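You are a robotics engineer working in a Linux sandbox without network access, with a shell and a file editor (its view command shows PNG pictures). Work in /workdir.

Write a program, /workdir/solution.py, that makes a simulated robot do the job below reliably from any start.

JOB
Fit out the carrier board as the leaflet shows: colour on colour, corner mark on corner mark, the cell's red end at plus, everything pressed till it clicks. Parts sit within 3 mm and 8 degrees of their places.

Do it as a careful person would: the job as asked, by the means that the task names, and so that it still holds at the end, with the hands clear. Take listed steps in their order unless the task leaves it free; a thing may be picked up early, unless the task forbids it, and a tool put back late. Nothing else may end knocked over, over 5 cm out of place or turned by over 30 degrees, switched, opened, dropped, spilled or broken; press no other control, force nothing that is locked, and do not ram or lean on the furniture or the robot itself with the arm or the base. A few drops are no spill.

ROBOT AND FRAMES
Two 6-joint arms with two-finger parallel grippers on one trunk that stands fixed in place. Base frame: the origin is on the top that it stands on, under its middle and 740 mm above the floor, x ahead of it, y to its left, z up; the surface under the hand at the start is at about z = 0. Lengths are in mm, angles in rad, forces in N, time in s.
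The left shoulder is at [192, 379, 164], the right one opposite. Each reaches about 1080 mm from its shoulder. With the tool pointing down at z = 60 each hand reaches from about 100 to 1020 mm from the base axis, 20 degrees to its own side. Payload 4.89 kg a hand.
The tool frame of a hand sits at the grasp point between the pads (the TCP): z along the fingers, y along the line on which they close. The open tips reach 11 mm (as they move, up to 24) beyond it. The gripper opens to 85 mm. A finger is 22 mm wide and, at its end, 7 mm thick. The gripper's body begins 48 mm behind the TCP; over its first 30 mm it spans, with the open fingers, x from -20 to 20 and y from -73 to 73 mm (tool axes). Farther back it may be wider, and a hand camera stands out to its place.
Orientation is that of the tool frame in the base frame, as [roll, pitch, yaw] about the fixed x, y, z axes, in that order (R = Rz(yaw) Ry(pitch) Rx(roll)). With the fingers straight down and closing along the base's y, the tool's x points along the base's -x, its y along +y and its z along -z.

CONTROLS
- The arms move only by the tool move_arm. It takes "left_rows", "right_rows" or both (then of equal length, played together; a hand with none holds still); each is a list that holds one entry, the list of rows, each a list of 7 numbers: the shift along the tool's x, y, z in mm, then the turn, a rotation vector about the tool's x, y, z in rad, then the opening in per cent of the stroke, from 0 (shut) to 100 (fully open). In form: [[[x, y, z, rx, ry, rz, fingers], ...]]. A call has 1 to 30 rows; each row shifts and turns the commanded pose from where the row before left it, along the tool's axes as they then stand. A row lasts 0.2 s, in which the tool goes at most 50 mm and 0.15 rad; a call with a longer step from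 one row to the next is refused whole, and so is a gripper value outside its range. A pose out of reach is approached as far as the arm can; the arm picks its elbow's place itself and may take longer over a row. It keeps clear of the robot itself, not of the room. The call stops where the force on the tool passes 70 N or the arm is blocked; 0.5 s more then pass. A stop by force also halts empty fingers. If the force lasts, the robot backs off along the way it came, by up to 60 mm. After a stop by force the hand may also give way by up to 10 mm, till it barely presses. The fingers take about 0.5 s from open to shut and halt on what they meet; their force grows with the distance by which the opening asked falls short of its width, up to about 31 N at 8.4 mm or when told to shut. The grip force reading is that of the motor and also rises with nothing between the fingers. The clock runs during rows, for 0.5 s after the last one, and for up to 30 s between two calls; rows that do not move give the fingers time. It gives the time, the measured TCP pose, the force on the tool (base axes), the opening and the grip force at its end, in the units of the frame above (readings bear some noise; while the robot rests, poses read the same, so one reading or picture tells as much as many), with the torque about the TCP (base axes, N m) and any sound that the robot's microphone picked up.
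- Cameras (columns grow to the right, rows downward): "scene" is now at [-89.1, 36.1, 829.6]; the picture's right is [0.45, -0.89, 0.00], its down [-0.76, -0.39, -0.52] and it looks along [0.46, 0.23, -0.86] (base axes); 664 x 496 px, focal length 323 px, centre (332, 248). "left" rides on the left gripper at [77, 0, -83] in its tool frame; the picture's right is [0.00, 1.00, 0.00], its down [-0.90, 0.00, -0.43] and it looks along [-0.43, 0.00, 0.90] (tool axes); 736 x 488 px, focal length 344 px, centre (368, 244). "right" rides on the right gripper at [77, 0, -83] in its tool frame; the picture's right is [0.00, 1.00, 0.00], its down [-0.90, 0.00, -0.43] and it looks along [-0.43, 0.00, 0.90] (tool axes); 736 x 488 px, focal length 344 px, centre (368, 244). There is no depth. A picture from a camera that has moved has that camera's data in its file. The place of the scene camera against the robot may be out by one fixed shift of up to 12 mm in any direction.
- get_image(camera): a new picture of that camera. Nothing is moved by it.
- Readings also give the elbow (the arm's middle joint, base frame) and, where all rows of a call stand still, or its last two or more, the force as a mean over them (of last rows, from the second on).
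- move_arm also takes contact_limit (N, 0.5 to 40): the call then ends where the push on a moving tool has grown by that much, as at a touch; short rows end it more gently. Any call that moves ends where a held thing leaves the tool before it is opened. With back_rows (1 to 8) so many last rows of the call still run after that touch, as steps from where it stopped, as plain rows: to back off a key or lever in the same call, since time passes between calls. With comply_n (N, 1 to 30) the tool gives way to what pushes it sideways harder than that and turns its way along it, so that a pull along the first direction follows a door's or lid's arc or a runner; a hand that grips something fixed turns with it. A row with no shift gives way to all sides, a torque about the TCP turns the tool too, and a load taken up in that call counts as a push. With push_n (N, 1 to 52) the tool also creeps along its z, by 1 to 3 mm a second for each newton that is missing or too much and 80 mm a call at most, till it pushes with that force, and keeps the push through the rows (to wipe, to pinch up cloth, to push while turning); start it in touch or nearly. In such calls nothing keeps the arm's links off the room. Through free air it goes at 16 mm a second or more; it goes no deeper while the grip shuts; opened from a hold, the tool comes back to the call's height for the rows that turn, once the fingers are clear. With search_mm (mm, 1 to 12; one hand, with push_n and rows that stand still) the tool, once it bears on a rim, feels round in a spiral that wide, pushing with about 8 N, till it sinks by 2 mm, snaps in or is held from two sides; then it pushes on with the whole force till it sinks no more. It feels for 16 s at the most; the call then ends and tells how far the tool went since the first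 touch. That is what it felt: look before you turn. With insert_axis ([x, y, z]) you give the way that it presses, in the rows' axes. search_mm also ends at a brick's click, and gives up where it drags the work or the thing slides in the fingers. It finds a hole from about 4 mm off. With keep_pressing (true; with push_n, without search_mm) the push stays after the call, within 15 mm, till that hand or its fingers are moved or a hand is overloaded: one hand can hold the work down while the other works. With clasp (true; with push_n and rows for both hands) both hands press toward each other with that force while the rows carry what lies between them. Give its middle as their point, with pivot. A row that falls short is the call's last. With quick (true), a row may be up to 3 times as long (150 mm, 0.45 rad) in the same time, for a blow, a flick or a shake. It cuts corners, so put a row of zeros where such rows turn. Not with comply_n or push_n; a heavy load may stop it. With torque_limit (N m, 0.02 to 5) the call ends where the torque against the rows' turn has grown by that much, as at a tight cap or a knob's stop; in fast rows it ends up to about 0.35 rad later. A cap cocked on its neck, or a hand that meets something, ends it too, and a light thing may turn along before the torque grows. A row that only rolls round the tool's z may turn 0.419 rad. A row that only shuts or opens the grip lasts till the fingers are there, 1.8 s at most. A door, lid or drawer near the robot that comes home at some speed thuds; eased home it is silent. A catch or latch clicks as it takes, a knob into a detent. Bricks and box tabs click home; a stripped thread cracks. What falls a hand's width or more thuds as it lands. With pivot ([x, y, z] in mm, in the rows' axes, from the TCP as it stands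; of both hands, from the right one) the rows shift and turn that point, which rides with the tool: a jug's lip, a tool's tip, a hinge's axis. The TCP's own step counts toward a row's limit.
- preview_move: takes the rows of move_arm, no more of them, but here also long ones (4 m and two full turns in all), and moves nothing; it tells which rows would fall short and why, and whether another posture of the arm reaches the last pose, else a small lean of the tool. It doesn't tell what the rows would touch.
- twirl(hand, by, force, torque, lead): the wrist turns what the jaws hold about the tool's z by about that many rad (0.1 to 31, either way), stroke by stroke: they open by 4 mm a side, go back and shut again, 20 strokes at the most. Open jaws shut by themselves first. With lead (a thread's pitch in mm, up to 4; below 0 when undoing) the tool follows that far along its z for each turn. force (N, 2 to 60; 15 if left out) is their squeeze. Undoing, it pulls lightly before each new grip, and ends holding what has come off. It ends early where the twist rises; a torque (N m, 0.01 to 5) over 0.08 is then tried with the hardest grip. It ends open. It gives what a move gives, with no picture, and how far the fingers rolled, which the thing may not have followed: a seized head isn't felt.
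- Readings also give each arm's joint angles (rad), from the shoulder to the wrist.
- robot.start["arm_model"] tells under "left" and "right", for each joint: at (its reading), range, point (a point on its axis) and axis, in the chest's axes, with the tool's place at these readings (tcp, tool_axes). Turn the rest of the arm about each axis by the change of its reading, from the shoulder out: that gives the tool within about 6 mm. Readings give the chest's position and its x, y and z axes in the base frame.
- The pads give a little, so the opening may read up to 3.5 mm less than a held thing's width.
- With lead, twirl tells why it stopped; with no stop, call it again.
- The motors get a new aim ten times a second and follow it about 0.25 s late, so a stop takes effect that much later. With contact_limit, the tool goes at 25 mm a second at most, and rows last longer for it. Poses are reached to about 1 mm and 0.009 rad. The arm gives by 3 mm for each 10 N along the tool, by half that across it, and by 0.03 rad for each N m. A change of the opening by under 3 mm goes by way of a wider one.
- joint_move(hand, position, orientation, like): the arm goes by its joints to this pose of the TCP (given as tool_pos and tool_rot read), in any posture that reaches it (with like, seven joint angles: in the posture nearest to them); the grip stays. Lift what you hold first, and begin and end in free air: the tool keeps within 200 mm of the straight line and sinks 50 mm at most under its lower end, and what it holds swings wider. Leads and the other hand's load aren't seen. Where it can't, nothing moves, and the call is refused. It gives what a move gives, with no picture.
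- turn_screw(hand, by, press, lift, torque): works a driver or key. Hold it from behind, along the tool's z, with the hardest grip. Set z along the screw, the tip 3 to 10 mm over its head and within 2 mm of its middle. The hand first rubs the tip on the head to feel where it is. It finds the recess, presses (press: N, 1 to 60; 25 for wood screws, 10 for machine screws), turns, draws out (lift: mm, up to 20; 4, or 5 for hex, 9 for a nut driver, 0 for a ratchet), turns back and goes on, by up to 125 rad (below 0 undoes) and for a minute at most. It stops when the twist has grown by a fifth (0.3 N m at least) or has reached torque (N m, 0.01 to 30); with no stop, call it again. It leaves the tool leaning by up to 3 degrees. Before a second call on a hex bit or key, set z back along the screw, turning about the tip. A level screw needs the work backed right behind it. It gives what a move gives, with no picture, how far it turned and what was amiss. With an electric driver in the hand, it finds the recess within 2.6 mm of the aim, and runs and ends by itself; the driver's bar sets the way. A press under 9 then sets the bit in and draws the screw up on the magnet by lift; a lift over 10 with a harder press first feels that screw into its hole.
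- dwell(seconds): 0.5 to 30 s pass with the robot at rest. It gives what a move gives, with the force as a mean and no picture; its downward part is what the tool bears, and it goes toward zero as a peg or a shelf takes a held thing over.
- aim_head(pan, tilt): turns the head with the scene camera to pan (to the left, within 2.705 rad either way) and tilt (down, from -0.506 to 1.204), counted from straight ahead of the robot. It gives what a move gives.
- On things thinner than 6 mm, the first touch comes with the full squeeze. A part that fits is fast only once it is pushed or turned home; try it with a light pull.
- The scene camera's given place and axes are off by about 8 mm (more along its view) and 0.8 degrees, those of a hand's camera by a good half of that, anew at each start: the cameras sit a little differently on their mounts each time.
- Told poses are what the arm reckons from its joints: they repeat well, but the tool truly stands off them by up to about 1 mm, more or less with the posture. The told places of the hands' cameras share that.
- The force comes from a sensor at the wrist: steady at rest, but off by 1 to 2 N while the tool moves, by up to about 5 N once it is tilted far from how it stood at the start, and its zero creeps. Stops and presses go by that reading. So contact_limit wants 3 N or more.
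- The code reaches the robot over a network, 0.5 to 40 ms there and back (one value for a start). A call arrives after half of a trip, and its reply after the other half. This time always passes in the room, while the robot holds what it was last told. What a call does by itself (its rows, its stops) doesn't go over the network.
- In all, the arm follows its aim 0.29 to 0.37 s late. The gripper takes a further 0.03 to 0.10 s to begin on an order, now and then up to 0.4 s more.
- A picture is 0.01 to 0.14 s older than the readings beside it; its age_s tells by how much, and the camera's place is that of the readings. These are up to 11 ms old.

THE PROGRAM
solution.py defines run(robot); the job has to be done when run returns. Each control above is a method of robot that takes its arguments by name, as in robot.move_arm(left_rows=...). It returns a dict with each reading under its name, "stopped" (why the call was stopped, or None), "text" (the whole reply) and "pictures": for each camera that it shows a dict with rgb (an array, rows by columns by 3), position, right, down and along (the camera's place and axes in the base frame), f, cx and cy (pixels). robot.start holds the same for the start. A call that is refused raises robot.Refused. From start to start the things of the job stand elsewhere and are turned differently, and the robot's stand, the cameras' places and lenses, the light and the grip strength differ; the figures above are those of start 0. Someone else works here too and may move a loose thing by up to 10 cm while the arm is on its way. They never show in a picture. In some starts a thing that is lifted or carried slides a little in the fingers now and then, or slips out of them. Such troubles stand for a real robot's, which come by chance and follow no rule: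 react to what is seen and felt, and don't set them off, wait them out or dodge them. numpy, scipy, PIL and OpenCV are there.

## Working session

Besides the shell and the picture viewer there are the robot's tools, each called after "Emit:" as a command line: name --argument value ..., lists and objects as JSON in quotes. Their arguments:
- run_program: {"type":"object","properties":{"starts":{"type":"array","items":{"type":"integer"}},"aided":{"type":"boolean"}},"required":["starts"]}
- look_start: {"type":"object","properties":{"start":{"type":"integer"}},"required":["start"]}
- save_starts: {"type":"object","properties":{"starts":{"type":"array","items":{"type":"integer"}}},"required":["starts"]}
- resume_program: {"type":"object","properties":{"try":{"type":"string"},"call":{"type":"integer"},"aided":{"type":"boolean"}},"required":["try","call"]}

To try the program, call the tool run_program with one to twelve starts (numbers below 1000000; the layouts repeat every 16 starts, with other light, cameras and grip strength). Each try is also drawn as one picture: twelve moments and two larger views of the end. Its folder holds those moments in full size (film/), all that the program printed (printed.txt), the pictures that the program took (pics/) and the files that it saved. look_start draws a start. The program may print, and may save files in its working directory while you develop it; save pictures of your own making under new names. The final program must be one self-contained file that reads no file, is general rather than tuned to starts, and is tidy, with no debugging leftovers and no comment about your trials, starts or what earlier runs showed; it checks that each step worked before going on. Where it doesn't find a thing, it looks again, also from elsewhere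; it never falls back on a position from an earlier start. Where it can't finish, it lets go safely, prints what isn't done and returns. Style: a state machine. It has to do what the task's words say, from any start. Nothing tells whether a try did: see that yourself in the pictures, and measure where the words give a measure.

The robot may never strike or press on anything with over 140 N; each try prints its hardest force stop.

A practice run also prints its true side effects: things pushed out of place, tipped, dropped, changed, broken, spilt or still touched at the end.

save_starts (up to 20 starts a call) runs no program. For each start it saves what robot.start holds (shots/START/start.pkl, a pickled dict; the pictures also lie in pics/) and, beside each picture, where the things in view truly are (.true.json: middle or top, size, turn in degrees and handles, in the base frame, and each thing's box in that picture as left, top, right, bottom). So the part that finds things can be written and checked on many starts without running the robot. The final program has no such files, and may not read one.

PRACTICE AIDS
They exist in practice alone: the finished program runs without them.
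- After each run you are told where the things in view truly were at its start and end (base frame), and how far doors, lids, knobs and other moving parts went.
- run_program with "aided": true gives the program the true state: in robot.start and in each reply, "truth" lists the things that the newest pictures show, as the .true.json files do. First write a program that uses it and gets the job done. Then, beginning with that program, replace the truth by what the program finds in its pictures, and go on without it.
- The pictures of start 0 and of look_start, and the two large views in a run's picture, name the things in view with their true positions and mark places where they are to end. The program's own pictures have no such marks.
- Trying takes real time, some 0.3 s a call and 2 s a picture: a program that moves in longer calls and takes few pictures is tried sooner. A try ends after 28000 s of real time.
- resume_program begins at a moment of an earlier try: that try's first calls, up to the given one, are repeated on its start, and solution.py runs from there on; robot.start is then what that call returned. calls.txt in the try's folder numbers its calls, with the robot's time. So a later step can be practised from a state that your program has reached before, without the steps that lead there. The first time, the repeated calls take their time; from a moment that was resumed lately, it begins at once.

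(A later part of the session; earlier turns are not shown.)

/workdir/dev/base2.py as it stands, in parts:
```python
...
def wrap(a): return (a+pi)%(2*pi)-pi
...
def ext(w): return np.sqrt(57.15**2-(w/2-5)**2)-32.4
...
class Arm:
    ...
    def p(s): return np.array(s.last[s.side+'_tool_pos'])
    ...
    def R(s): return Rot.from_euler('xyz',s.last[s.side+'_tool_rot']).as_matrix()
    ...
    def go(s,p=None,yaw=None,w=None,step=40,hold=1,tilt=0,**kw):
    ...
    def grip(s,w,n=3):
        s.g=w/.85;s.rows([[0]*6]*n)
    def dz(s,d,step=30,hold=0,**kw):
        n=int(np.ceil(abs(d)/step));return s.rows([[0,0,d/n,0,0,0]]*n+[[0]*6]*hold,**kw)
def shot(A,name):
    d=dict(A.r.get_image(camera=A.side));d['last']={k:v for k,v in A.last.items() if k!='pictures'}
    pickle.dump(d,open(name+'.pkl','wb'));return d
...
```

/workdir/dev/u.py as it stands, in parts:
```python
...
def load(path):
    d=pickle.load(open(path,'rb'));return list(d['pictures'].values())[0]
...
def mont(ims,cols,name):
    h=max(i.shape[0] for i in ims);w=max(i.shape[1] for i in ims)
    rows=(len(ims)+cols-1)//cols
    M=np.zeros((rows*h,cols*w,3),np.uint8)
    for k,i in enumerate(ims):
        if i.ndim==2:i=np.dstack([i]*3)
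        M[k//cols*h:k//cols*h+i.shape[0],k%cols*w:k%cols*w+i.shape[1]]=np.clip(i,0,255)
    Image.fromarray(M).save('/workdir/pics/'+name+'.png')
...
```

```bash
cd /workdir; sed -E "s/'name': '[^']*', //; s/'size': [^]]*\], //; s/, 'box': [^]]*\]//; s/ +/ /g" runs/006*/printed.txt | head -48 | cut -c1-700
```

```text
===== blue d
 ! 8.7 ["left hand out of reach, approached as far as the arm can: row 1 (row 1: the arm would meet the robot's body; short by 18.0 mm and 0.0 rad)"]
grip 0.0 35.2 [-0.5 -0.2 0.1] [287.3 391.4 50.5]
0.0 {'centre': [287.0, 391.0, 11.0], 'yaw': 52.0, 'tilt': 0, 'foot_top_z': [4.0, 17.0]}
target [339.6 8.8 18. ] [339.5 9.2 77. ] {'centre': [287.0, 391.0, 11.0], 'yaw': 52.0, 'tilt': 0, 'foot_top_z': [4.0, 17.0]}
 -21.3 [-0.1 -0.1 2. ]; -21.3 [ 0. -0.3 3.4]; -21.3 [-1. 0.6 5.8]; -21.3 [-1.6 1.2 8.6]; -21.3 [-2.3 1.7 11.1]; -21.3 [-3. 1.9 13.6]; -21.3 [-3.5 2.9 16.5];
{'centre': [287.0, 391.0, 11.0], 'yaw': 52.0, 'tilt': 0, 'foot_top_z': [4.0, 17.0]}
===== purple
grip 24.0 44.0 [-0.4 -0.3 0.1] [262. 241.6 34.9]
24.0 {'centre': [261.0, 241.0, 71.0], 'yaw': -117.0, 'tilt': 2, 'foot_top_z': [64.0, 77.0]}
target [340.9 -49.2 18. ] [340.9 -49.5 60.6] {'centre': [341.0, -50.0, 36.0], 'yaw': -88.0, 'tilt': 2, 'foot_top_z': [30.0, 43.0]}
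 7.5 [-0.8 2.8 0.8]; 7.5 [-0.7 2.7 0.6]; 6.6 [-0.9 3.3 2.9]; 6.4 [-1.3 3.5 3.4]; 5.8 [-1.2 3.9 4.9]; 5.3 [-2. 4.7 7.8]; 5.3 [0.1 5.3 8.6]; 5.1 [ 0. 5.6 10.8]; 4.7 [-0.8 6.3 13. ]; 4.3 [-0.7 6.5 13.5]; 4.0 [-1.2 6.7 15.7]; 3.7 [-2. 7.4 17.4]; 3.5 [-4.4 7.5 18.9]; 2.9 [-4.8 7.7 20.5]; ! 82.4 ['heard: snap']
 0.5 [-4.7 6.8 17.3]; 0.4 [-3.9 7.3 18.5]; 0.4 [-4.6 7.7 21.4]; 0.0 [-5.8 7.7 22.6]; -0.1 [-6.2 8.3 25.8]; -0.1 [-6.6 8.9 28.5]; -0.1 [-6.8 9.1 30.9]; -0.6 [-6.8 8.7 31.8]; -0.9 [-6.6 6.6 32.7]; -1.1 [-7.3 7.4 35.3];
{'centre': [341.0, -49.0, 25.0], 'yaw': -88.0, 'tilt': 1, 'foot_top_z': [18.0, 31.0]}
===== red p
grip 21.9 43.2 [-0.2 -0.3 0.6] [463. 263.6 32.1]
21.9 {'centre': [462.0, 264.0, 66.0], 'yaw': -51.0, 'tilt': 0, 'foot_top_z': [60.0, 72.0]}
target [341.9 -96.2 18. ] [342.5 -96.2 62.3] {'centre': [342.0, -96.0, 36.0], 'yaw': -89.0, 'tilt': 0, 'foot_top_z': [30.0, 42.0]}
 8.2 [-0.1 1.9 1.5]; 7.8 [-0.8 3.4 2.4]; 7.2 [-1. 4.4 4.2]; 6.9 [-1.6 4.6 4.7]; 6.6 [-1.6 5.2 7.4]; 6.5 [0.2 5.1 7.7]; 6.3 [0.3 6.2 9.7]; 5.9 [-2.1 6.3 12.2]; 5.6 [-1.4 7. 14. ]; 5.5 [-1.9 7. 14.3]; 5.3 [-1.6 7.9 16.8]; 5.1 [-4.4 8.2 19.8]; 4.9 [-5.4 8.6 22.1]; 2.9 [-3.8 7.7 17.1]; ! 122.1 ['heard: snap']
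 0.9 [-3.7 8.1 16.5]; 0.8 [-4. 8.2 17.9]; 0.7 [-4.5 8.7 20.3]; 0.7 [-5.2 9.5 22.9]; 0.6 [-5.9 10.4 25. ]; 0.6 [-6.4 10.5 27.7]; 0.5 [-6.8 11.2 30.3]; 0.5 [-7.4 11.8 32.7]; 0.4 [-8. 12.6 35.1];
{'centre': [342.0, -95.0, 25.0], 'yaw': -89.0, 'tilt': 0, 'foot_top_z': [18.0, 31.0]}
===== black
grip 30.0 43.9 [ 0.2 -0.5 -0.2] [148.9 139.6 30.5]
 ! 140.5 ['stopped in row 3 (left hand): the held thing left the tool; the commanded pose is now the measured one']
0.0 {'centre': [107.0, 132.0, 7.0], 'yaw': -170.0, 'tilt': 180, 'foot_top_z': [0.0, 13.0]}
target [337.3 72.8 18. ] [337.2 72.9 60. ] {'centre': [107.0, 132.0, 7.0], 'yaw': -170.0, 'tilt': 180, 'foot_top_z': [0.0, 13.0]}
 -4.4 [-0.3 -0.4 1.5]; -4.4 [-1.1 0.3 5.7]; -4.4 [-2.1 0.6 9. ]; -4.4 [-2.4 1.3 11.4]; -4.4 [-2.8 1. 13.7]; -4.4 [-2.7 1.3 13.7]; -4.4 [-3.7 1.9 16.8]; -4.4 [-4.4 2.7 19.2]; -4.4 [-4.6 2.3 21.5]; -4.4 [-5.3 3. 24.5]; -4.4 [-5.9 3.5 27. ]; -4.4 [-7.1 4.2 31.1]; -4.4 [-7.7 5. 34.1]; -4.5 [-7.6 5. 34.5]; -4.5 [-8.6 5.6 38.4];
{'centre': [107.0, 132.0, 7.0], 'yaw': -170.0, 'tilt': 180, 'foot_top_z': [0.0, 13.0]}
===== green t
grip 13.2 43.2 [ 0.1 -0.1 0.2] [ 117.4 -144. 36. ]
13.2 {'centre': [117.0, -144.0, 70.0], 'yaw': 162.0, 'tilt': 0, 'foot_top_z': [60.0, 80.0]}
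target [223. 132.3 18. ] [223. 132.9 66.5] {'centre': [223.0, 132.0, 41.0], 'yaw': -89.0, 'tilt': 0, 'foot_top_z': [31.0, 51.0]}
 1.6 [0.5 0. 2.8]; 1.5 [ 0.3 -0.4 5.7]; ! 217.7 ['heard: snap']
 0.6 [-1.3 -1.2 6.2]; 0.6 [-1. -1.6 8.3]; 0.6 [-1.3 -2.2 11. ]; 0.6 [-1.5 -3. 13.4]; 0.6 [-2. -3.6 15.9]; 0.6 [-2.5 -4.2 18.5]; 0.6 [-2.9 -5.2 20.8]; 0.6 [-3.4 -5.8 23.3]; 0.5 [-3.5 -6.2 26.1]; 0.5 [-3.9 -7.1 28.3]; 0.5 [-4.2 -7.3 31.1]; 0.5 [-4.4 -8.4 33.4]; 0.5 [-5. -9.2 35.5];
{'centre': [223.0, 133.0, 29.0], 'yaw': -89.0, 'tilt': 0, 'foot_top_z': [19.0, 39.0]}
===== knur
grip 18.1 43.8 [0.1 0.2 0.5] [ 390.3 -283.5 33.6]
18.1 {'centre': [390.0, -283.0, 72.0], 'yaw': 85.0, 'tilt': 0, 'foot_top_z': [64.0, 80.0]}
target [224.7 50.4 18. ] [224.9 50.9 70. ] {'centre': [225.0, 51.0, 49.0], 'yaw': 86.0, 'tilt': 0, 'foot_top_z': [41.0, 57.0]}
 7.9 [0.1 0.2 3.2]; ! 258.6 ['heard: snap']
 6.7 [-1. -0.9 4.4]; 6.7 [-0.9 -0.9 4.6]; 6.7 [-1. -1.4 9.4]; 6.7 [-1.3 -2.5 12.1]; 6.7 [-1.7 -3. 14.6]; 6.7 [-2.3 -3.7 17.1]; 6.7 [-2.3 -4.4 19.9]; 6.6 [-3. -5.2 22.2]; 6.6 [-3.5 -5.8 25. ]; 6.0 [-3.3 -5.7 24.8]; 4.7 [-3.4 -5.5 24.7]; 3.6 [-3.2 -5.8 24.8]; 3.3 [-3. -5.2 24.5]; 2.3 [-3.2 -5.1 24.7]; 1.5 [-3.2 -4.8 25.2]; 0.7 [-2.6 -8.3 25.5]; -0.3 [-2.5 -9. 26.2]; -0.7 [-3.3 -5.9 25.8]; -2.8 [-2.2 -9.2 25.8]; -3.3 [ 0. -9. 26.]; -4.4 [ 0. -8.8 26.1]; -4.9 [-0.4 -9.3 28.1]; -4.9 [-0.5 -9.6 30.6]; -4.9 [ -0.3 -10.3 32.5];
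{'centre': [224.0, 51.0, 33.0], 'yaw': 76.0, 'tilt': 0, 'foot_top_z': [25.0, 41.0]}
===== blue but
grip 13.5 43.7 [0.6 0. 0.7] [ 386.2 -331.9 31.2]
13.5 {'centre': [386.0, -332.0, 69.0], 'yaw': 80.0, 'tilt': 2, 'foot_top_z': [64.0, 74.0]}
target [227.4 -75.6 18. ] [227.5 -75.3 60.7] {'centre': [227.0, -75.0, 39.0], 'yaw': -9.0, 'tilt': 2, 'foot_top_z': [34.0, 44.0]}
 5.6 [ 0.3 -0.3 3. ]; 5.5 [-0.3 -0.6 6.2]; 5.5 [-0.1 -0.7 6. ]; 5.3 [-0.9 -1.6 9.1]; ! 307.5 ['heard: snap']
 4.4 [-2.1 -3.4 10.5]; 4.4 [-2.4 -2.5 12.8]; 4.4 [-2.4 -2.9 15.6]; 4.4 [-3.1 -3.5 18.6]; 4.3 [-3.5 -4.3 21.6]; 4.3 [-4.3 -4.8 24.2]; 4.3 [-5. -5.3 27.3]; 4.3 [-5.6 -5.8 30.1]; 4.3 [-6. -6.4 33. ]; 4.2 [-6.4 -7. 35.5];
```

```bash
cd /workdir; python3 -c "
from dev.u import *
D='runs/006_start14/'
ims=[]
for n in ['blue_d12','purple70','black-52','green_t-114','knur-32','blue_but94','blue_l-38']:
    for k in 'bcef':
        ims.append(load(D+n+'_'+k+'.pkl')['rgb'][170:380,258:478])
mont(ims,8,'a')"
```

```text
(no output)
```

View /workdir/pics/a.png

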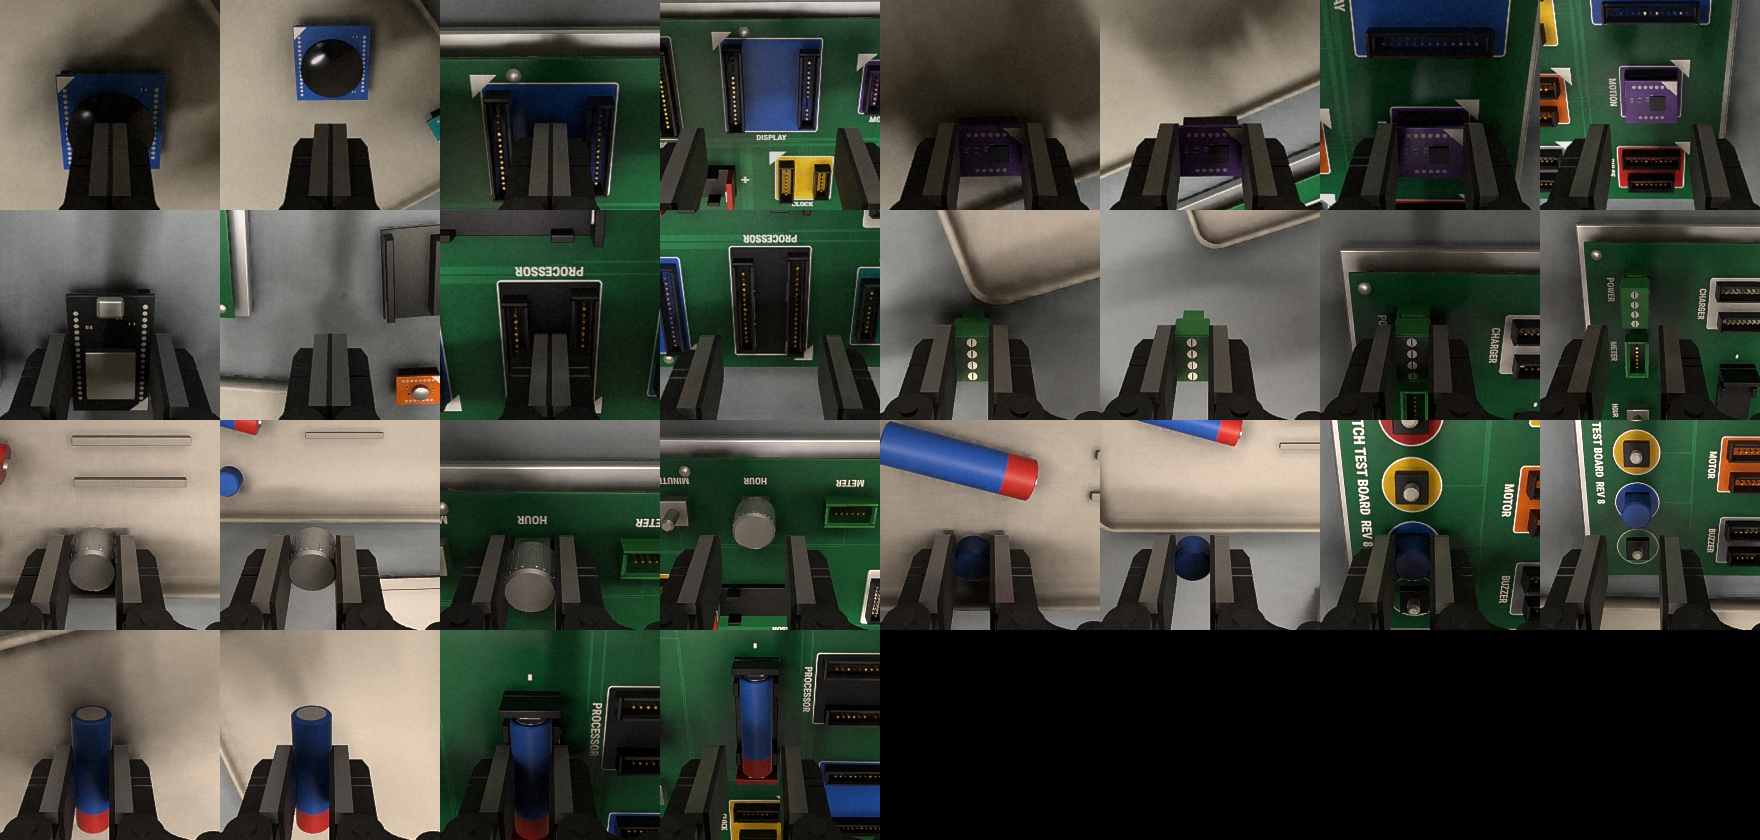

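```bash
cd /workdir; cat dev/base2.py > solution.py; cat >> solution.py <<'EOF'
def find(A,key,near,name):
    d=shot(A,name);T=[t for t in d['truth'] if t['name']==key]
    return min(T,key=lambda t:np.hypot(t['centre'][0]-near[0],t['centre'][1]-near[1])) if T else None
def fmt(t): return t and (t['centre'],t['yaw'],t['tilt'])
def run(robot):
    L=Arm(robot,'left');R=Arm(robot,'right')
    R.go([450,-450,300]);L.go([450,450,300])
    T=robot.start['truth'];k=0
    for A in (L,R):
        for t in T*2:
            n=t['name'];xy=np.array(t['centre'][:2]);d=xy-A.base
            if max(t['size'])>60 or ('module' in n)!=(A is L) or not 260<np.hypot(*d)<650 or xy[0]>490 or t['tilt']: continue
            az=np.arctan2(d[1],d[0]);y=np.radians(t['yaw'])
            opts=[(y,t['size'][1]),(y+pi,t['size'][1])]
            if 'module' in n and k%2: opts=[(y+pi/2,t['size'][0]),(y-pi/2,t['size'][0])]
            yaw,w=min(opts,key=lambda o:abs(abs(wrap(o[0]-az-pi))-(1.9 if np.hypot(*d)<320 else 0)))
            tip=11 if 'term' in n else 3;z=t['foot_top_z'][0]+tip+ext(w);k+=1
            A.go([*xy,100],yaw,w=w+12);u=find(A,n,xy,'a')
            if u is None or u['tilt'] or np.hypot(*(u['centre'][:2]-xy))>4: print('moved',n,fmt(t),fmt(u));continue
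            xy=np.array(u['centre'][:2])
            A.go([*xy,z+10],yaw);A.go([*xy,z]);soft=k%3==0;A.grip(w-4 if soft else 0);w0=A.w;z0=A.p[2]
            r=A.dz(-45,step=15)
            if not r['stopped']: r=A.go([*(xy+([350,0]-xy)*.7),z+45],step=30)
            if not r['stopped']: r=A.go([*xy,z+45],step=30)
            v=find(A,n,xy,'c%d'%k)
            print(k,n,'soft' if soft else 'hard',w,w0,A.w,'t',r['t'],'hand',(A.p-[*xy,z0]).round(1),'rel',v and ((np.array(v['centre'])-u['centre']-(A.p-[*xy,z0]))@A.R).round(1),v and (v['yaw']-u['yaw'],v['tilt']),'LOST' if r['stopped'] else '')
            if not r['stopped']: A.go([*xy,z+8]);A.dz(8,step=2,contact_limit=4)
            A.grip(w+10);A.go([*A.p[:2],100])
        A.go([450,A.base[1],300])
EOF
```

```text
(no output)
```

Emit:
run_program --starts '[14,1,2,4,5,6]' --aided true

```text
start 14: the program ran to its end; ended at 355 s after 251 calls; force stops 0; side effects: none; picture: runs/007_start14/film.png
truly, at the start (base frame, mm): green carrier board middle [287.0, 20.0, 18.0], turned -89.0 degrees; teal radio module middle [367.0, 429.0, 11.0], turned 174.0 degrees; black processor module middle [149.0, 140.0, 7.0], turned 5.0 degrees; blue display module middle [287.0, 391.0, 11.0], turned 52.0 degrees; purple motion sensor module middle [262.0, 241.0, 10.0], turned -118.0 degrees; red pulse sensor module middle [463.0, 264.0, 6.0], turned -51.0 degrees; yellow clock module middle [471.0, 400.0, 7.0], turned -69.0 degrees; orange vibration module middle [90.0, 204.0, 7.0], turned 98.0 degrees; grey buzzer module middle [82.0, 130.0, 10.0], turned 166.0 degrees; green terminal block middle [117.0, -144.0, 10.0], turned 161.0 degrees; knurled silver knob middle [128.0, -49.0, 8.0], turned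 132.0 degrees; knurled silver knob middle [390.0, -283.0, 12.0], turned 85.0 degrees; yellow button cap middle [115.0, -239.0, 5.0], turned -12.0 degrees; blue button cap middle [386.0, -332.0, 9.0], turned 81.0 degrees; green button cap middle [158.0, -350.0, 9.0], turned -116.0 degrees; blue lithium cell middle [347.0, -335.0, 11.0], turned 75.0 degrees
truly, at the end (base frame, mm): green carrier board middle [287.0, 20.0, 18.0], turned -89.0 degrees; teal radio module middle [327.0, 492.0, 12.0], turned 94.0 degrees; black processor module middle [290.0, 43.0, 32.0], turned 10.0 degrees; blue display module middle [281.0, 399.0, 11.0], turned 42.0 degrees; purple motion sensor module middle [264.0, 243.0, 10.0], turned -118.0 degrees; red pulse sensor module middle [462.0, 265.0, 6.0], turned -51.0 degrees; yellow clock module middle [470.0, 400.0, 7.0], turned -70.0 degrees; orange vibration module middle [90.0, 204.0, 7.0], turned 98.0 degrees; grey buzzer module middle [81.0, 129.0, 10.0], turned 166.0 degrees; green terminal block middle [118.0, -143.0, 10.0], turned 161.0 degrees; green terminal block middle [107.0, -310.0, 10.0], turned 6.0 degrees; knurled silver knob middle [128.0, -48.0, 8.0], turned 133.0 degrees; knurled silver knob middle [392.0, -283.0, 12.0], turned 85.0 degrees; yellow button cap middle [115.0, -239.0, 5.0], turned -12.0 degrees; blue button cap middle [385.0, -332.0, 9.0], turned 99.0 degrees; green button cap middle [158.0, -350.0, 9.0], turned -116.0 degrees
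 (1.0, 0) 
5 yellow clock module hard 26.0 25.9 25.9 t 82.5 hand [-0.7  0.  44.4] rel [ 1.4 -0.9  0.4] (1.0, 0) 
6 grey buzzer module soft 22.0 21.9 21.9 t 101.8 hand [-0.1  1.  46.3] rel [ 0.9 -0.3  0.3] (0.0, 0) 
moved teal radio module ([367.0, 429.0, 11.0], 174.0, 0) ([327.0, 492.0, 12.0], 94.0, 82)
  ! 121.3 ['stopped in row 3 (left hand): the held thing left the tool; the commanded pose is now the measured one']
8 black processor module hard 30.0 30.0 0.0 t 121.3 hand [121.1 -83.5  46.1] rel [ 14.2 -17.6  21.1] (5.0, 39) LOST
9 purple motion sensor module soft 24.0 24.0 24.0 t 135.1 hand [-0.4  0.3 45.4] rel [-0.3  0.9  0.4] (0.0, 1) 
10 red pulse sensor module hard 22.0 21.9 21.9 t 151.8 hand [ 0.8 -0.6 45.9] rel [-0.5  0.3 -0.1] (0.0, 0) 
11 yellow clock module hard 26.0 25.9 25.9 t 171.7 hand [-0.6  0.2 45.7] rel [ 0.9 -0.1  0.7] (-2.0, 0) 
12 grey buzzer module soft 22.0 21.9 21.9 t 191.0 hand [-0.3 -0.6 46. ] rel [ 0.6  0.6 -0. ] (-1.0, 0) 
13 green terminal block hard 13.0 13.2 12.7 t 212.5 hand [ 1.1 -0.9 45.1] rel [-0.9  0.2  0.1] (0.0, 1) 
14 knurled silver knob hard 18.0 17.6 17.6 t 231.4 hand [ 0.1 -0.4 44.5] rel [ 0.4  0.5 -0.5] (0.0, 0) 
15 knurled silver knob soft 18.0 18.1 18.1 t 248.7 hand [-0.2 -0.3 41.1] rel [-0.3 -0.2  0.1] (0.0, 1) 
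  ! 251.2 ["stopped in row 4 (right hand): the force on the tool changed by as much as was asked; the commanded pose now lies on the row's line, as far along as the tool got"]
16 blue button cap hard 14.0 14.0 14.0 t 265.6 hand [ 0.  -0.2 45.4] rel [-0.2  0.  -0.6] (0.0, 2) 
moved blue lithium cell ([347.0, -335.0, 11.0], 75.0, 0) ([346.0, -334.0, 11.0], 75.0, 10)
18 green terminal block soft 13.0 13.2 12.7 t 288.9 hand [-0.4  0.4 44.8] rel [ 0.4 -0.6 -0.2] (0.0, 0) 
19 knurled silver knob hard 18.0 17.6 17.6 t 307.8 hand [-0.1  0.7 46.2] rel [0.6 0.4 0.2] (1.0, 0) 
20 knurled silver knob hard 18.0 18.1 18.1 t 325.1 hand [-0.7  0.1 41.3] rel [ 0.  -0.7 -0.7] (0.0, 2) 
  ! 327.6 ["stopped in row 4 (right hand): the force on the tool changed by as much as was asked; the commanded pose now lies on the row's line, as far along as the tool got"]
21 blue button cap soft 14.0 14.0 14.0 t 341.4 hand [ 0.6 -0.1 46. ] rel [-1.1 -0.2  0. ] (18.0, 0) 
  ! 344.0 ["stopped in row 4 (right hand): the force on the tool changed by as much as was asked; the commanded pose now lies on the row's line, as far along as the tool got"]
moved blue lithium cell ([347.0, -335.0, 11.0], 75.0, 0) ([346.0, -334.0, 11.0], 75.0, 10)

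start 1: the program ran to its end; ended at 374 s after 243 calls; force stops 0; side effects: none; picture: runs/007_start1/film.png
truly, at the start (base frame, mm): green carrier board middle [382.0, -59.0, 18.0], turned -89.0 degrees; teal radio module middle [575.0, 209.0, 7.0], turned -133.0 degrees; black processor module middle [221.0, 81.0, 7.0], turned -75.0 degrees; blue display module middle [372.0, 422.0, 7.0], turned -111.0 degrees; purple motion sensor module middle [303.0, 300.0, 10.0], turned -124.0 degrees; red pulse sensor module middle [516.0, -64.0, 6.0], turned 74.0 degrees; white charging module middle [202.0, 10.0, 7.0], turned -62.0 degrees; yellow clock module middle [155.0, 210.0, 7.0], turned 116.0 degrees; orange vibration module middle [205.0, 287.0, 7.0], turned 75.0 degrees; grey buzzer module middle [333.0, 145.0, 14.0], turned 36.0 degrees; green terminal block middle [348.0, -312.0, 14.0], turned 15.0 degrees; green terminal block middle [263.0, -441.0, 14.0], turned 132.0 degrees; knurled silver knob middle [322.0, -468.0, 12.0], turned 122.0 degrees; knurled silver knob middle [429.0, -363.0, 12.0], turned 142.0 degrees; red button cap middle [195.0, -261.0, 5.0], turned -31.0 degrees; yellow button cap middle [483.0, -341.0, 9.0], turned 23.0 degrees
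truly, at the end (base frame, mm): green carrier board middle [382.0, -59.0, 18.0], turned -89.0 degrees; teal radio module middle [575.0, 209.0, 7.0], turned -133.0 degrees; black processor module middle [221.0, 82.0, 7.0], turned -75.0 degrees; blue display module middle [372.0, 423.0, 7.0], turned -110.0 degrees; purple motion sensor module middle [304.0, 301.0, 10.0], turned -124.0 degrees; red pulse sensor module middle [516.0, -64.0, 6.0], turned 74.0 degrees; white charging module middle [202.0, 10.0, 7.0], turned -62.0 degrees; yellow clock module middle [155.0, 210.0, 7.0], turned 116.0 degrees; orange vibration module middle [205.0, 287.0, 7.0], turned 75.0 degrees; grey buzzer module middle [334.0, 145.0, 14.0], turned 36.0 degrees; green terminal block middle [348.0, -312.0, 14.0], turned 16.0 degrees; green terminal block middle [263.0, -442.0, 14.0], turned 132.0 degrees; knurled silver knob middle [321.0, -469.0, 12.0], turned 122.0 degrees; knurled silver knob middle [430.0, -364.0, 12.0], turned 142.0 degrees; red button cap middle [195.0, -261.0, 5.0], turned -31.0 degrees; yellow button cap middle [484.0, -343.0, 9.0], turned 22.0 degrees
0 30.1 30.1 t 116.1 hand [ 0.3 -0.4 45. ] rel [ 0.4 -0.5  0. ] (0.0, 0) 
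7 blue display module hard 46.0 46.5 45.8 t 136.5 hand [-0.1  0.1 44.2] rel [1.2 0.7 0.2] (1.0, 0) 
  ! 157.5 ['left hand out of reach, approached as far as the arm can: row 8 (row 8: joint 6 at its end (1 is at the shoulder); short by 19.0 mm and 0.0 rad)']
8 purple motion sensor module hard 22.0 22.0 22.0 t 159.8 hand [-0.9  0.3 44.3] rel [-0.5 -0.5 -0.7] (-1.0, 3) 
9 white charging module soft 32.0 31.8 31.8 t 179.9 hand [ 0.  -0.8 45.4] rel [-0.2 -0.1  0.4] (0.0, 0) 
  ! 182.8 ["stopped in row 4 (left hand): the force on the tool changed by as much as was asked; the commanded pose now lies on the row's line, as far along as the tool got"]
10 grey buzzer module hard 22.0 22.0 22.0 t 196.0 hand [-0.1 -0.2 45.8] rel [0.1 0.2 0.8] (0.0, 0) 
  ! 215.8 ['right hand out of reach, approached as far as the arm can: row 4 (row 4: joint 6 at its end (1 is at the shoulder); short by 26.0 mm and 0.0 rad)']
11 green terminal block hard 13.0 13.3 13.3 t 217.3 hand [ 0.  -0.6 44.9] rel [ 1.1 -0.3 -0.1] (0.0, 1) 
12 knurled silver knob soft 18.0 17.8 17.8 t 242.8 hand [ 2.1 -0.4 44.9] rel [ 0.5  0.4 -0.1] (0.0, 0) 
  ! 245.5 ["stopped in row 4 (right hand): the force on the tool changed by as much as was asked; the commanded pose now lies on the row's line, as far along as the tool got"]
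13 knurled silver knob hard 18.0 17.5 17.5 t 263.8 hand [-1.1 -0.4 46.8] rel [ 1.  -0.2 -1.2] (0.0, 0) 
14 yellow button cap hard 14.0 14.0 14.0 t 282.2 hand [-0.2 -0.8 45.3] rel [ 0.8  0.1 -0.7] (1.0, 1) 
  ! 299.9 ['right hand out of reach, approached as far as the arm can: row 4 (row 4: joint 6 at its end (1 is at the shoulder); short by 25.0 mm and 0.0 rad)']
15 green terminal block soft 13.0 13.3 13.3 t 301.4 hand [ 0.   0.1 45.1] rel [-0.   0.1  0.1] (-1.0, 1) 
16 knurled silver knob hard 18.0 17.8 17.8 t 326.9 hand [ 0.2 -0.1 43.3] rel [0.7 0.6 0.3] (0.0, 0) 
  ! 329.6 ["stopped in row 4 (right hand): the force on the tool changed by as much as was asked; the commanded pose now lies on the row's line, as far along as the tool got"]
17 knurled silver knob hard 18.0 17.5 17.5 t 347.8 hand [-0.7 -0.6 45.3] rel [-0.  -0.5  0.3] (0.0, 0) 
  ! 350.6 ["stopped in row 4 (right hand): the force on the tool changed by as much as was asked; the commanded pose now lies on the row's line, as far along as the tool got"]
18 yellow button cap soft 14.0 14.0 14.0 t 366.5 hand [ 0.5  0.2 46.1] rel [-0.4 -0.4 -0.9] (0.0, 3)

start 2: the program ran to its end; ended at 335 s after 226 calls; force stops 0; side effects: none; picture: runs/007_start2/film.png
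truly, at the start (base frame, mm): green carrier board middle [380.0, -66.0, 18.0], turned -98.0 degrees; teal radio module middle [296.0, 293.0, 11.0], turned -177.0 degrees; black processor module middle [278.0, 425.0, 7.0], turned 33.0 degrees; blue display module middle [162.0, 142.0, 7.0], turned 30.0 degrees; purple motion sensor module middle [196.0, -84.0, 6.0], turned -60.0 degrees; red pulse sensor module middle [586.0, 305.0, 6.0], turned -64.0 degrees; white charging module middle [233.0, 7.0, 7.0], turned 75.0 degrees; yellow clock module middle [266.0, 164.0, 11.0], turned 86.0 degrees; orange vibration module middle [85.0, 274.0, 7.0], turned 107.0 degrees; grey buzzer module middle [399.0, 183.0, 14.0], turned -58.0 degrees; green terminal block middle [289.0, -459.0, 14.0], turned -101.0 degrees; green terminal block middle [327.0, -266.0, 14.0], turned 47.0 degrees; knurled silver knob middle [395.0, -268.0, 12.0], turned 144.0 degrees; knurled silver knob middle [340.0, -478.0, 12.0], turned -180.0 degrees; red button cap middle [438.0, -368.0, 9.0], turned -155.0 degrees; blue lithium cell middle [486.0, -279.0, 11.0], turned 68.0 degrees
truly, at the end (base frame, mm): green carrier board middle [390.0, 58.0, 18.0], turned -96.0 degrees; teal radio module middle [318.0, 397.0, 11.0], turned 171.0 degrees; black processor module middle [278.0, 477.0, 7.0], turned 72.0 degrees; blue display module middle [162.0, 143.0, 7.0], turned 30.0 degrees; purple motion sensor module middle [196.0, -85.0, 6.0], turned -60.0 degrees; red pulse sensor module middle [586.0, 305.0, 6.0], turned -64.0 degrees; white charging module middle [233.0, 8.0, 7.0], turned 75.0 degrees; yellow clock module middle [275.0, 272.0, 11.0], turned 95.0 degrees; orange vibration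 module middle [85.0, 274.0, 7.0], turned 107.0 degrees; grey buzzer module middle [407.0, 273.0, 14.0], turned -61.0 degrees; green terminal block middle [350.0, -103.0, 14.0], turned 18.0 degrees; knurled silver knob middle [422.0, -110.0, 12.0], turned 139.0 degrees; knurled silver knob middle [343.0, -477.0, 8.0], turned -178.0 degrees; yellow button cap middle [238.0, -168.0, 5.0], turned 82.0 degrees; blue button cap middle [140.0, -266.0, 5.0], turned -1.0 degrees; green button cap middle [253.0, -253.0, 9.0], turned 133.0 degrees
play module hard 42.0 42.0 42.0 t 152.8 hand [-0.3 -0.5 44.7] rel [ 0.6 -0.   0.7] (0.0, 0) 
  ! 155.6 ["stopped in row 4 (left hand): the force on the tool changed by as much as was asked; the commanded pose now lies on the row's line, as far along as the tool got"]
9 purple motion sensor module soft 24.0 24.1 24.1 t 172.1 hand [-0.9  0.3 44.4] rel [0.7 0.3 0.4] (0.0, 1) 
10 white charging module hard 24.0 24.1 24.1 t 186.9 hand [-0.2 -0.2 44.6] rel [-0.1  0.2  0.6] (0.0, 0) 
11 yellow clock module hard 26.0 26.0 26.0 t 203.4 hand [ 1.   0.2 45. ] rel [-0.2  0.   0. ] (0.0, 1) 
12 grey buzzer module soft 22.0 22.1 22.1 t 221.2 hand [-0.5  0.4 45.4] rel [-0.2 -0.6 -0.6] (0.0, 0) 
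13 green terminal block hard 13.0 13.2 12.9 t 242.2 hand [ 0.  -0.6 44.5] rel [ 0.4 -0.4  2.5] (0.0, 0) 
  ! 244.8 ["stopped in row 4 (right hand): the force on the tool changed by as much as was asked; the commanded pose now lies on the row's line, as far along as the tool got"]
14 knurled silver knob hard 18.0 17.9 17.9 t 260.1 hand [-0.7 -0.7 40.3] rel [ 0.1 -0.4 -0.7] (0.0, 1) 
  ! 262.5 ["stopped in row 4 (right hand): the force on the tool changed by as much as was asked; the commanded pose now lies on the row's line, as far along as the tool got"]
  ! 281.1 ['right hand out of reach, approached as far as the arm can: row 7 (row 7: joint 6 at its end (1 is at the shoulder); short by 21.0 mm and 0.017 rad)']
15 knurled silver knob soft 18.0 19.9 17.9 t 283.1 hand [ 3.3  7.7 36.6] rel [ 2.7 -1.2  5.6] (2.0, 7) 
  ! 285.6 ["stopped in row 4 (right hand): the force on the tool changed by as much as was asked; the commanded pose now lies on the row's line, as far along as the tool got"]
moved red button cap ([438.0, -368.0, 9.0], -155.0, 0) ([454.0, -210.0, 9.0], -161.0, 0)
moved blue lithium cell ([486.0, -279.0, 11.0], 68.0, 0) ([500.0, -131.0, 11.0], 42.0, 87)
moved green terminal block ([327.0, -266.0, 14.0], 47.0, 0) ([350.0, -103.0, 14.0], 18.0, 0)
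moved knurled silver knob ([395.0, -268.0, 12.0], 144.0, 0) ([422.0, -110.0, 12.0], 139.0, 0)
  ! 317.6 ['right hand out of reach, approached as far as the arm can: row 7 (row 7: joint 6 at its end (1 is at the shoulder); short by 25.0 mm and 0.0 rad)']
20 knurled silver knob hard 18.0 17.9 17.9 t 319.6 hand [-0.3  0.3 44.2] rel [0.3 0.3 0.2] (1.0, 0) 
moved red button cap ([438.0, -368.0, 9.0], -155.0, 0) ([454.0, -210.0, 9.0], -161.0, 0)
moved blue lithium cell ([486.0, -279.0, 11.0], 68.0, 0) ([500.0, -131.0, 11.0], 42.0, 87)

start 4: the program ran to its end; ended at 351 s after 239 calls; force stops 1, the hardest at 70 N; side effects: none; picture: runs/007_start4/film.png
truly, at the start (base frame, mm): green carrier board middle [380.0, 27.0, 18.0], turned -94.0 degrees; teal radio module middle [525.0, 201.0, 7.0], turned 150.0 degrees; black processor module middle [305.0, 297.0, 11.0], turned -147.0 degrees; blue display module middle [170.0, 151.0, 7.0], turned 74.0 degrees; purple motion sensor module middle [413.0, 425.0, 10.0], turned 114.0 degrees; red pulse sensor module middle [556.0, 347.0, 6.0], turned 9.0 degrees; white charging module middle [482.0, 271.0, 11.0], turned 149.0 degrees; yellow clock module middle [646.0, 357.0, 7.0], turned 19.0 degrees; orange vibration module middle [212.0, 247.0, 7.0], turned -113.0 degrees; grey buzzer module middle [232.0, 197.0, 10.0], turned 11.0 degrees; green terminal block middle [167.0, -159.0, 10.0], turned 48.0 degrees; green terminal block middle [212.0, -83.0, 10.0], turned -112.0 degrees; knurled silver knob middle [284.0, -460.0, 8.0], turned 63.0 degrees; knurled silver knob middle [178.0, -6.0, 8.0], turned 141.0 degrees; blue button cap middle [510.0, 96.0, 5.0], turned -13.0 degrees;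 green button cap middle [430.0, -346.0, 9.0], turned 26.0 degrees
truly, at the end (base frame, mm): green carrier board middle [380.0, 27.0, 18.0], turned -94.0 degrees; teal radio module middle [525.0, 201.0, 7.0], turned 150.0 degrees; black processor module middle [306.0, 299.0, 11.0], turned -147.0 degrees; blue display module middle [170.0, 149.0, 7.0], turned 73.0 degrees; purple motion sensor module middle [414.0, 424.0, 10.0], turned 113.0 degrees; red pulse sensor module middle [556.0, 347.0, 6.0], turned 9.0 degrees; white charging module middle [481.0, 269.0, 11.0], turned 149.0 degrees; yellow clock module middle [646.0, 357.0, 7.0], turned 19.0 degrees; orange vibration module middle [212.0, 247.0, 7.0], turned -113.0 degrees; grey buzzer module middle [233.0, 198.0, 10.0], turned -1.0 degrees; green terminal block middle [169.0, -157.0, 10.0], turned 29.0 degrees; green terminal block middle [212.0, -83.0, 10.0], turned -112.0 degrees; knurled silver knob middle [284.0, -460.0, 8.0], turned 63.0 degrees; knurled silver knob middle [178.0, -5.0, 8.0], turned 141.0 degrees; red button cap middle [221.0, -201.0, 5.0], turned -14.0 degrees; yellow button cap middle [274.0, -254.0, 9.0], turned -165.0 degrees
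5.1 ['stops so far: 1, the hardest at 70 N']
  ! 287.2 ['stops so far: 1, the hardest at 70 N']
  ! 289.3 ['stops so far: 1, the hardest at 70 N']
15 green terminal block soft 13.0 13.2 13.2 t 289.3 hand [-0.6 -0.3 44.9] rel [ 0.7  0.  -0.1] (2.0, 1) 
  ! 290.3 ['stops so far: 1, the hardest at 70 N']
  ! 291.8 ['stops so far: 1, the hardest at 70 N']
  ! 293.5 ['stops so far: 1, the hardest at 70 N']
  ! 294.7 ['stops so far: 1, the hardest at 70 N']
  ! 299.2 ['stops so far: 1, the hardest at 70 N']
  ! 300.5 ['stops so far: 1, the hardest at 70 N']
  ! 301.5 ['stops so far: 1, the hardest at 70 N']
  ! 303.0 ['stops so far: 1, the hardest at 70 N']
  ! 304.2 ['stops so far: 1, the hardest at 70 N']
  ! 305.9 ['stops so far: 1, the hardest at 70 N']
  ! 307.6 ['stops so far: 1, the hardest at 70 N']
16 green terminal block hard 13.0 13.2 13.2 t 307.6 hand [ 0.2 -0.3 45.5] rel [-0.2  0.3  0.5] (0.0, 0) 
  ! 308.6 ['stops so far: 1, the hardest at 70 N']
  ! 310.1 ['stops so far: 1, the hardest at 70 N']
  ! 311.6 ['stops so far: 1, the hardest at 70 N']
  ! 312.8 ['stops so far: 1, the hardest at 70 N']
  ! 315.7 ['stops so far: 1, the hardest at 70 N']
  ! 317.0 ['stops so far: 1, the hardest at 70 N']
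  ! 318.0 ['stops so far: 1, the hardest at 70 N']
  ! 319.5 ['stops so far: 1, the hardest at 70 N']
  ! 320.7 ['stops so far: 1, the hardest at 70 N']
  ! 322.4 ['stops so far: 1, the hardest at 70 N']
  ! 324.3 ['stops so far: 1, the hardest at 70 N']
17 knurled silver knob hard 18.0 17.6 17.6 t 324.3 hand [-0.1 -0.4 44.7] rel [ 0.5  0.4 -0.3] (0.0, 0) 
  ! 325.3 ['stops so far: 1, the hardest at 70 N']
  ! 326.8 ['stops so far: 1, the hardest at 70 N']
  ! 328.3 ['stops so far: 1, the hardest at 70 N']
  ! 329.5 ['stops so far: 1, the hardest at 70 N']
  ! 333.4 ['stops so far: 1, the hardest at 70 N']
  ! 334.7 ['stops so far: 1, the hardest at 70 N']
  ! 335.7 ['stops so far: 1, the hardest at 70 N']
  ! 337.2 ['stops so far: 1, the hardest at 70 N']
  ! 338.4 ['stops so far: 1, the hardest at 70 N']
  ! 341.1 ['stops so far: 1, the hardest at 70 N']
  ! 343.8 ['stops so far: 1, the hardest at 70 N']
18 green button cap soft 14.0 14.0 14.0 t 343.8 hand [ 0.4  0.  44.6] rel [ 0.4  0.2 -1.4] (1.0, 1) 
  ! 344.9 ['stops so far: 1, the hardest at 70 N']
  ! 346.3 ['stops so far: 1, the hardest at 70 N']
  ! 347.8 ['stops so far: 1, the hardest at 70 N']
  ! 349.0 ['stops so far: 1, the hardest at 70 N']
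  ! 351.1 ['stops so far: 1, the hardest at 70 N']

start 5: the program ran to its end; ended at 248 s after 164 calls; force stops 0; side effects: none; picture: runs/007_start5/film.png
truly, at the start (base frame, mm): green carrier board middle [369.0, -57.0, 18.0], turned -93.0 degrees; teal radio module middle [574.0, 154.0, 7.0], turned 60.0 degrees; black processor module middle [268.0, 268.0, 11.0], turned -15.0 degrees; blue display module middle [299.0, 417.0, 7.0], turned -37.0 degrees; purple motion sensor module middle [457.0, 269.0, 10.0], turned -97.0 degrees; red pulse sensor module middle [463.0, 387.0, 6.0], turned -146.0 degrees; white charging module middle [201.0, 0.0, 7.0], turned -27.0 degrees; yellow clock module middle [559.0, 369.0, 7.0], turned 89.0 degrees; orange vibration module middle [224.0, 364.0, 8.0], turned 67.0 degrees; grey buzzer module middle [391.0, 290.0, 14.0], turned -49.0 degrees; green terminal block middle [461.0, -317.0, 14.0], turned -101.0 degrees; green terminal block middle [374.0, -382.0, 14.0], turned 61.0 degrees; knurled silver knob middle [499.0, -97.0, 8.0], turned -171.0 degrees; blue button cap middle [244.0, -285.0, 9.0], turned 47.0 degrees; blue lithium cell middle [477.0, -455.0, 11.0], turned -170.0 degrees; test board leaflet middle [637.0, -115.0, 133.0], turned -87.0 degrees
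truly, at the end (base frame, mm): green carrier board middle [369.0, -57.0, 18.0], turned -93.0 degrees; teal radio module middle [574.0, 154.0, 7.0], turned 60.0 degrees; black processor module middle [268.0, 268.0, 11.0], turned -15.0 degrees; blue display module middle [299.0, 417.0, 7.0], turned -37.0 degrees; purple motion sensor module middle [458.0, 268.0, 10.0], turned -97.0 degrees; red pulse sensor module middle [463.0, 387.0, 6.0], turned -146.0 degrees; white charging module middle [200.0, 0.0, 7.0], turned -27.0 degrees; yellow clock module middle [559.0, 369.0, 7.0], turned 89.0 degrees; orange vibration module middle [224.0, 364.0, 8.0], turned 67.0 degrees; grey buzzer module middle [390.0, 291.0, 14.0], turned -49.0 degrees; green terminal block middle [462.0, -317.0, 14.0], turned -101.0 degrees; green terminal block middle [375.0, -382.0, 14.0], turned 61.0 degrees; knurled silver knob middle [499.0, -97.0, 8.0], turned -171.0 degrees; red button cap middle [378.0, -524.0, 5.0], turned -54.0 degrees; yellow button cap middle [354.0, -316.0, 9.0], turned -15.0 degrees; blue lithium cell middle [477.0, -454.0, 11.0], turned -170.0 degrees
1 purple motion sensor module hard 24.0 24.0 24.0 t 17.6 hand [-0.4  0.5 44.3] rel [0.5 0.3 0.3] (0.0, 0) 
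  ! 20.6 ["stopped in row 4 (left hand): the force on the tool changed by as much as was asked; the commanded pose now lies on the row's line, as far along as the tool got"]
2 red pulse sensor module hard 22.0 22.0 22.0 t 36.7 hand [ 0.5 -1.  46. ] rel [ 0.3 -0.4  0. ] (0.0, 0) 
3 white charging module soft 32.0 32.0 32.0 t 54.4 hand [ 0.1 -0.3 45.1] rel [-0.2 -0.7  0.1] (0.0, 0) 
4 grey buzzer module hard 22.0 22.0 22.0 t 72.6 hand [ 0.3  0.3 45.3] rel [ 0.4 -0.  -1.7] (0.0, 4) 
5 purple motion sensor module hard 24.0 24.0 24.0 t 92.6 hand [ 0.6  0.4 44.5] rel [ 0.5 -0.7 -0.5] (0.0, 1) 
6 red pulse sensor module soft 22.0 22.0 22.0 t 111.5 hand [-1.3  0.4 44.6] rel [-0.5  0.  -0.4] (0.0, 0) 
7 white charging module hard 32.0 32.0 32.0 t 129.1 hand [ 0.3 -0.1 45. ] rel [ 0.3 -0.   0. ] (0.0, 0) 
8 grey buzzer module hard 22.0 22.0 22.0 t 147.3 hand [-0.6 -0.3 45.4] rel [-0.7 -0.2 -0.6] (0.0, 2) 
9 green terminal block soft 13.0 13.2 12.8 t 168.5 hand [ 0.7 -0.7 46. ] rel [ 0.2 -0.4 -0. ] (0.0, 1) 
10 green terminal block hard 13.0 12.8 12.8 t 190.7 hand [-0.7 -0.4 45.7] rel [-0.2  0.9 -0.3] (0.0, 0) 
moved blue lithium cell ([477.0, -455.0, 11.0], -170.0, 0) None
12 green terminal block soft 13.0 13.2 13.2 t 213.7 hand [-0.5 -1.  44.2] rel [-0.1 -0.5  0.2] (0.0, 2) 
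13 green terminal block hard 13.0 13.2 13.2 t 235.9 hand [-0.2 -0.1 45.2] rel [0.2 0.1 0.2] (0.0, 1) 
moved blue lithium cell ([477.0, -455.0, 11.0], -170.0, 0) None

start 6: the program ran to its end; ended at 197 s after 146 calls; force stops 0; side effects: none; picture: runs/007_start6/film.png
truly, at the start (base frame, mm): green carrier board middle [352.0, 21.0, 18.0], turned 95.0 degrees; teal radio module middle [212.0, 211.0, 7.0], turned -160.0 degrees; black processor module middle [411.0, 250.0, 11.0], turned -102.0 degrees; purple motion sensor module middle [331.0, 250.0, 10.0], turned 55.0 degrees; red pulse sensor module middle [523.0, 353.0, 8.0], turned 100.0 degrees; white charging module middle [291.0, 489.0, 7.0], turned -118.0 degrees; yellow clock module middle [419.0, 427.0, 11.0], turned 37.0 degrees; orange vibration module middle [213.0, 281.0, 7.0], turned -165.0 degrees; grey buzzer module middle [506.0, 119.0, 10.0], turned 2.0 degrees; green terminal block middle [322.0, -325.0, 14.0], turned 82.0 degrees; green terminal block middle [385.0, -206.0, 14.0], turned 142.0 degrees; knurled silver knob middle [529.0, -255.0, 8.0], turned -173.0 degrees; knurled silver knob middle [357.0, -364.0, 12.0], turned 93.0 degrees; red button cap middle [517.0, -97.0, 5.0], turned 147.0 degrees; yellow button cap middle [243.0, -320.0, 9.0], turned 115.0 degrees; green button cap middle [185.0, -220.0, 5.0], turned -148.0 degrees
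truly, at the end (base frame, mm): green carrier board middle [352.0, 21.0, 18.0], turned 95.0 degrees; teal radio module middle [212.0, 211.0, 7.0], turned -160.0 degrees; black processor module middle [412.0, 250.0, 11.0], turned -102.0 degrees; blue display module middle [217.0, 473.0, 7.0], turned -40.0 degrees; purple motion sensor module middle [332.0, 249.0, 10.0], turned 55.0 degrees; red pulse sensor module middle [523.0, 353.0, 8.0], turned 100.0 degrees; white charging module middle [291.0, 489.0, 7.0], turned -118.0 degrees; yellow clock module middle [419.0, 427.0, 11.0], turned 37.0 degrees; orange vibration module middle [213.0, 281.0, 7.0], turned -165.0 degrees; grey buzzer module middle [506.0, 119.0, 10.0], turned 2.0 degrees; green terminal block middle [327.0, -231.0, 14.0], turned 73.0 degrees; green terminal block middle [386.0, -205.0, 14.0], turned 142.0 degrees; knurled silver knob middle [529.0, -255.0, 8.0], turned -173.0 degrees; knurled silver knob middle [358.0, -364.0, 12.0], turned 93.0 degrees; yellow button cap middle [243.0, -320.0, 9.0], turned 115.0 degrees; blue button cap middle [362.0, -318.0, 9.0], turned 116.0 degrees
1 black processor module hard 52.0 52.2 52.2 t 17.1 hand [-0.4  0.2 44.9] rel [-0.1  0.4 -0.1] (0.0, 0) 
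  ! 36.3 ['left hand out of reach, approached as far as the arm can: row 6 (row 6: joint 6 at its end (1 is at the shoulder); short by 21.0 mm and 0.0 rad)']
2 purple motion sensor module hard 22.0 21.8 21.8 t 38.3 hand [ 0.2  0.1 45.6] rel [-0.1  0.2 -0.4] (-1.0, 1) 
  ! 51.6 ['stopped in row 3 (left hand): the held thing left the tool; the commanded pose is now the measured one']
3 yellow clock module soft 26.0 25.9 21.5 t 51.6 hand [-0.3  0.7 18.2] rel [ 0.5  0.8 18.2] (0.0, 0) LOST
4 black processor module hard 30.0 30.0 30.0 t 65.7 hand [ 0.3  0.3 44.8] rel [ 0.4  0.6 -0.2] (0.0, 0) 
5 purple motion sensor module hard 24.0 24.1 24.1 t 83.3 hand [ 0.4 -0.1 45. ] rel [-1.   0.2 -0. ] (0.0, 0) 
6 yellow clock module soft 26.0 25.9 25.9 t 101.7 hand [ 1.1  0.2 42.7] rel [-0.7  0.6 -0.3] (0.0, 3) 
  ! 104.1 ["stopped in row 4 (left hand): the force on the tool changed by as much as was asked; the commanded pose now lies on the row's line, as far along as the tool got"]
7 green terminal block hard 13.0 0.0 0.0 t 121.7 hand [-0.9 -0.2 45.3] rel [94.1 -6.8 45.3] (-9.0, 0) 
8 green terminal block hard 13.0 12.9 12.9 t 137.5 hand [ 0.7 -0.8 45.3] rel [-0.4  0.   0.3] (0.0, 1) 
  ! 140.3 ["stopped in row 4 (right hand): the force on the tool changed by as much as was asked; the commanded pose now lies on the row's line, as far along as the tool got"]
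9 knurled silver knob soft 18.0 17.8 17.8 t 155.1 hand [ 0.7 -0.3 45.2] rel [0.3 0.3 0.2] (0.0, 0) 
moved green terminal block ([322.0, -325.0, 14.0], 82.0, 0) ([327.0, -231.0, 14.0], 73.0, 0)
11 green terminal block hard 13.0 13.3 13.3 t 172.1 hand [ 0.3 -0.3 44.3] rel [0.4 0.1 0.3] (0.0, 2) 
  ! 175.0 ["stopped in row 4 (right hand): the force on the tool changed by as much as was asked; the commanded pose now lies on the row's line, as far along as the tool got"]
12 knurled silver knob soft 18.0 17.8 17.8 t 189.8 hand [ 0.5  0.  46.6] rel [-1.  -0.6 -0.4] (0.0, 0) 
  ! 192.6 ["stopped in row 4 (right hand): the force on the tool changed by as much as was asked; the commanded pose now lies on the row's line, as far along as the tool got"]
```

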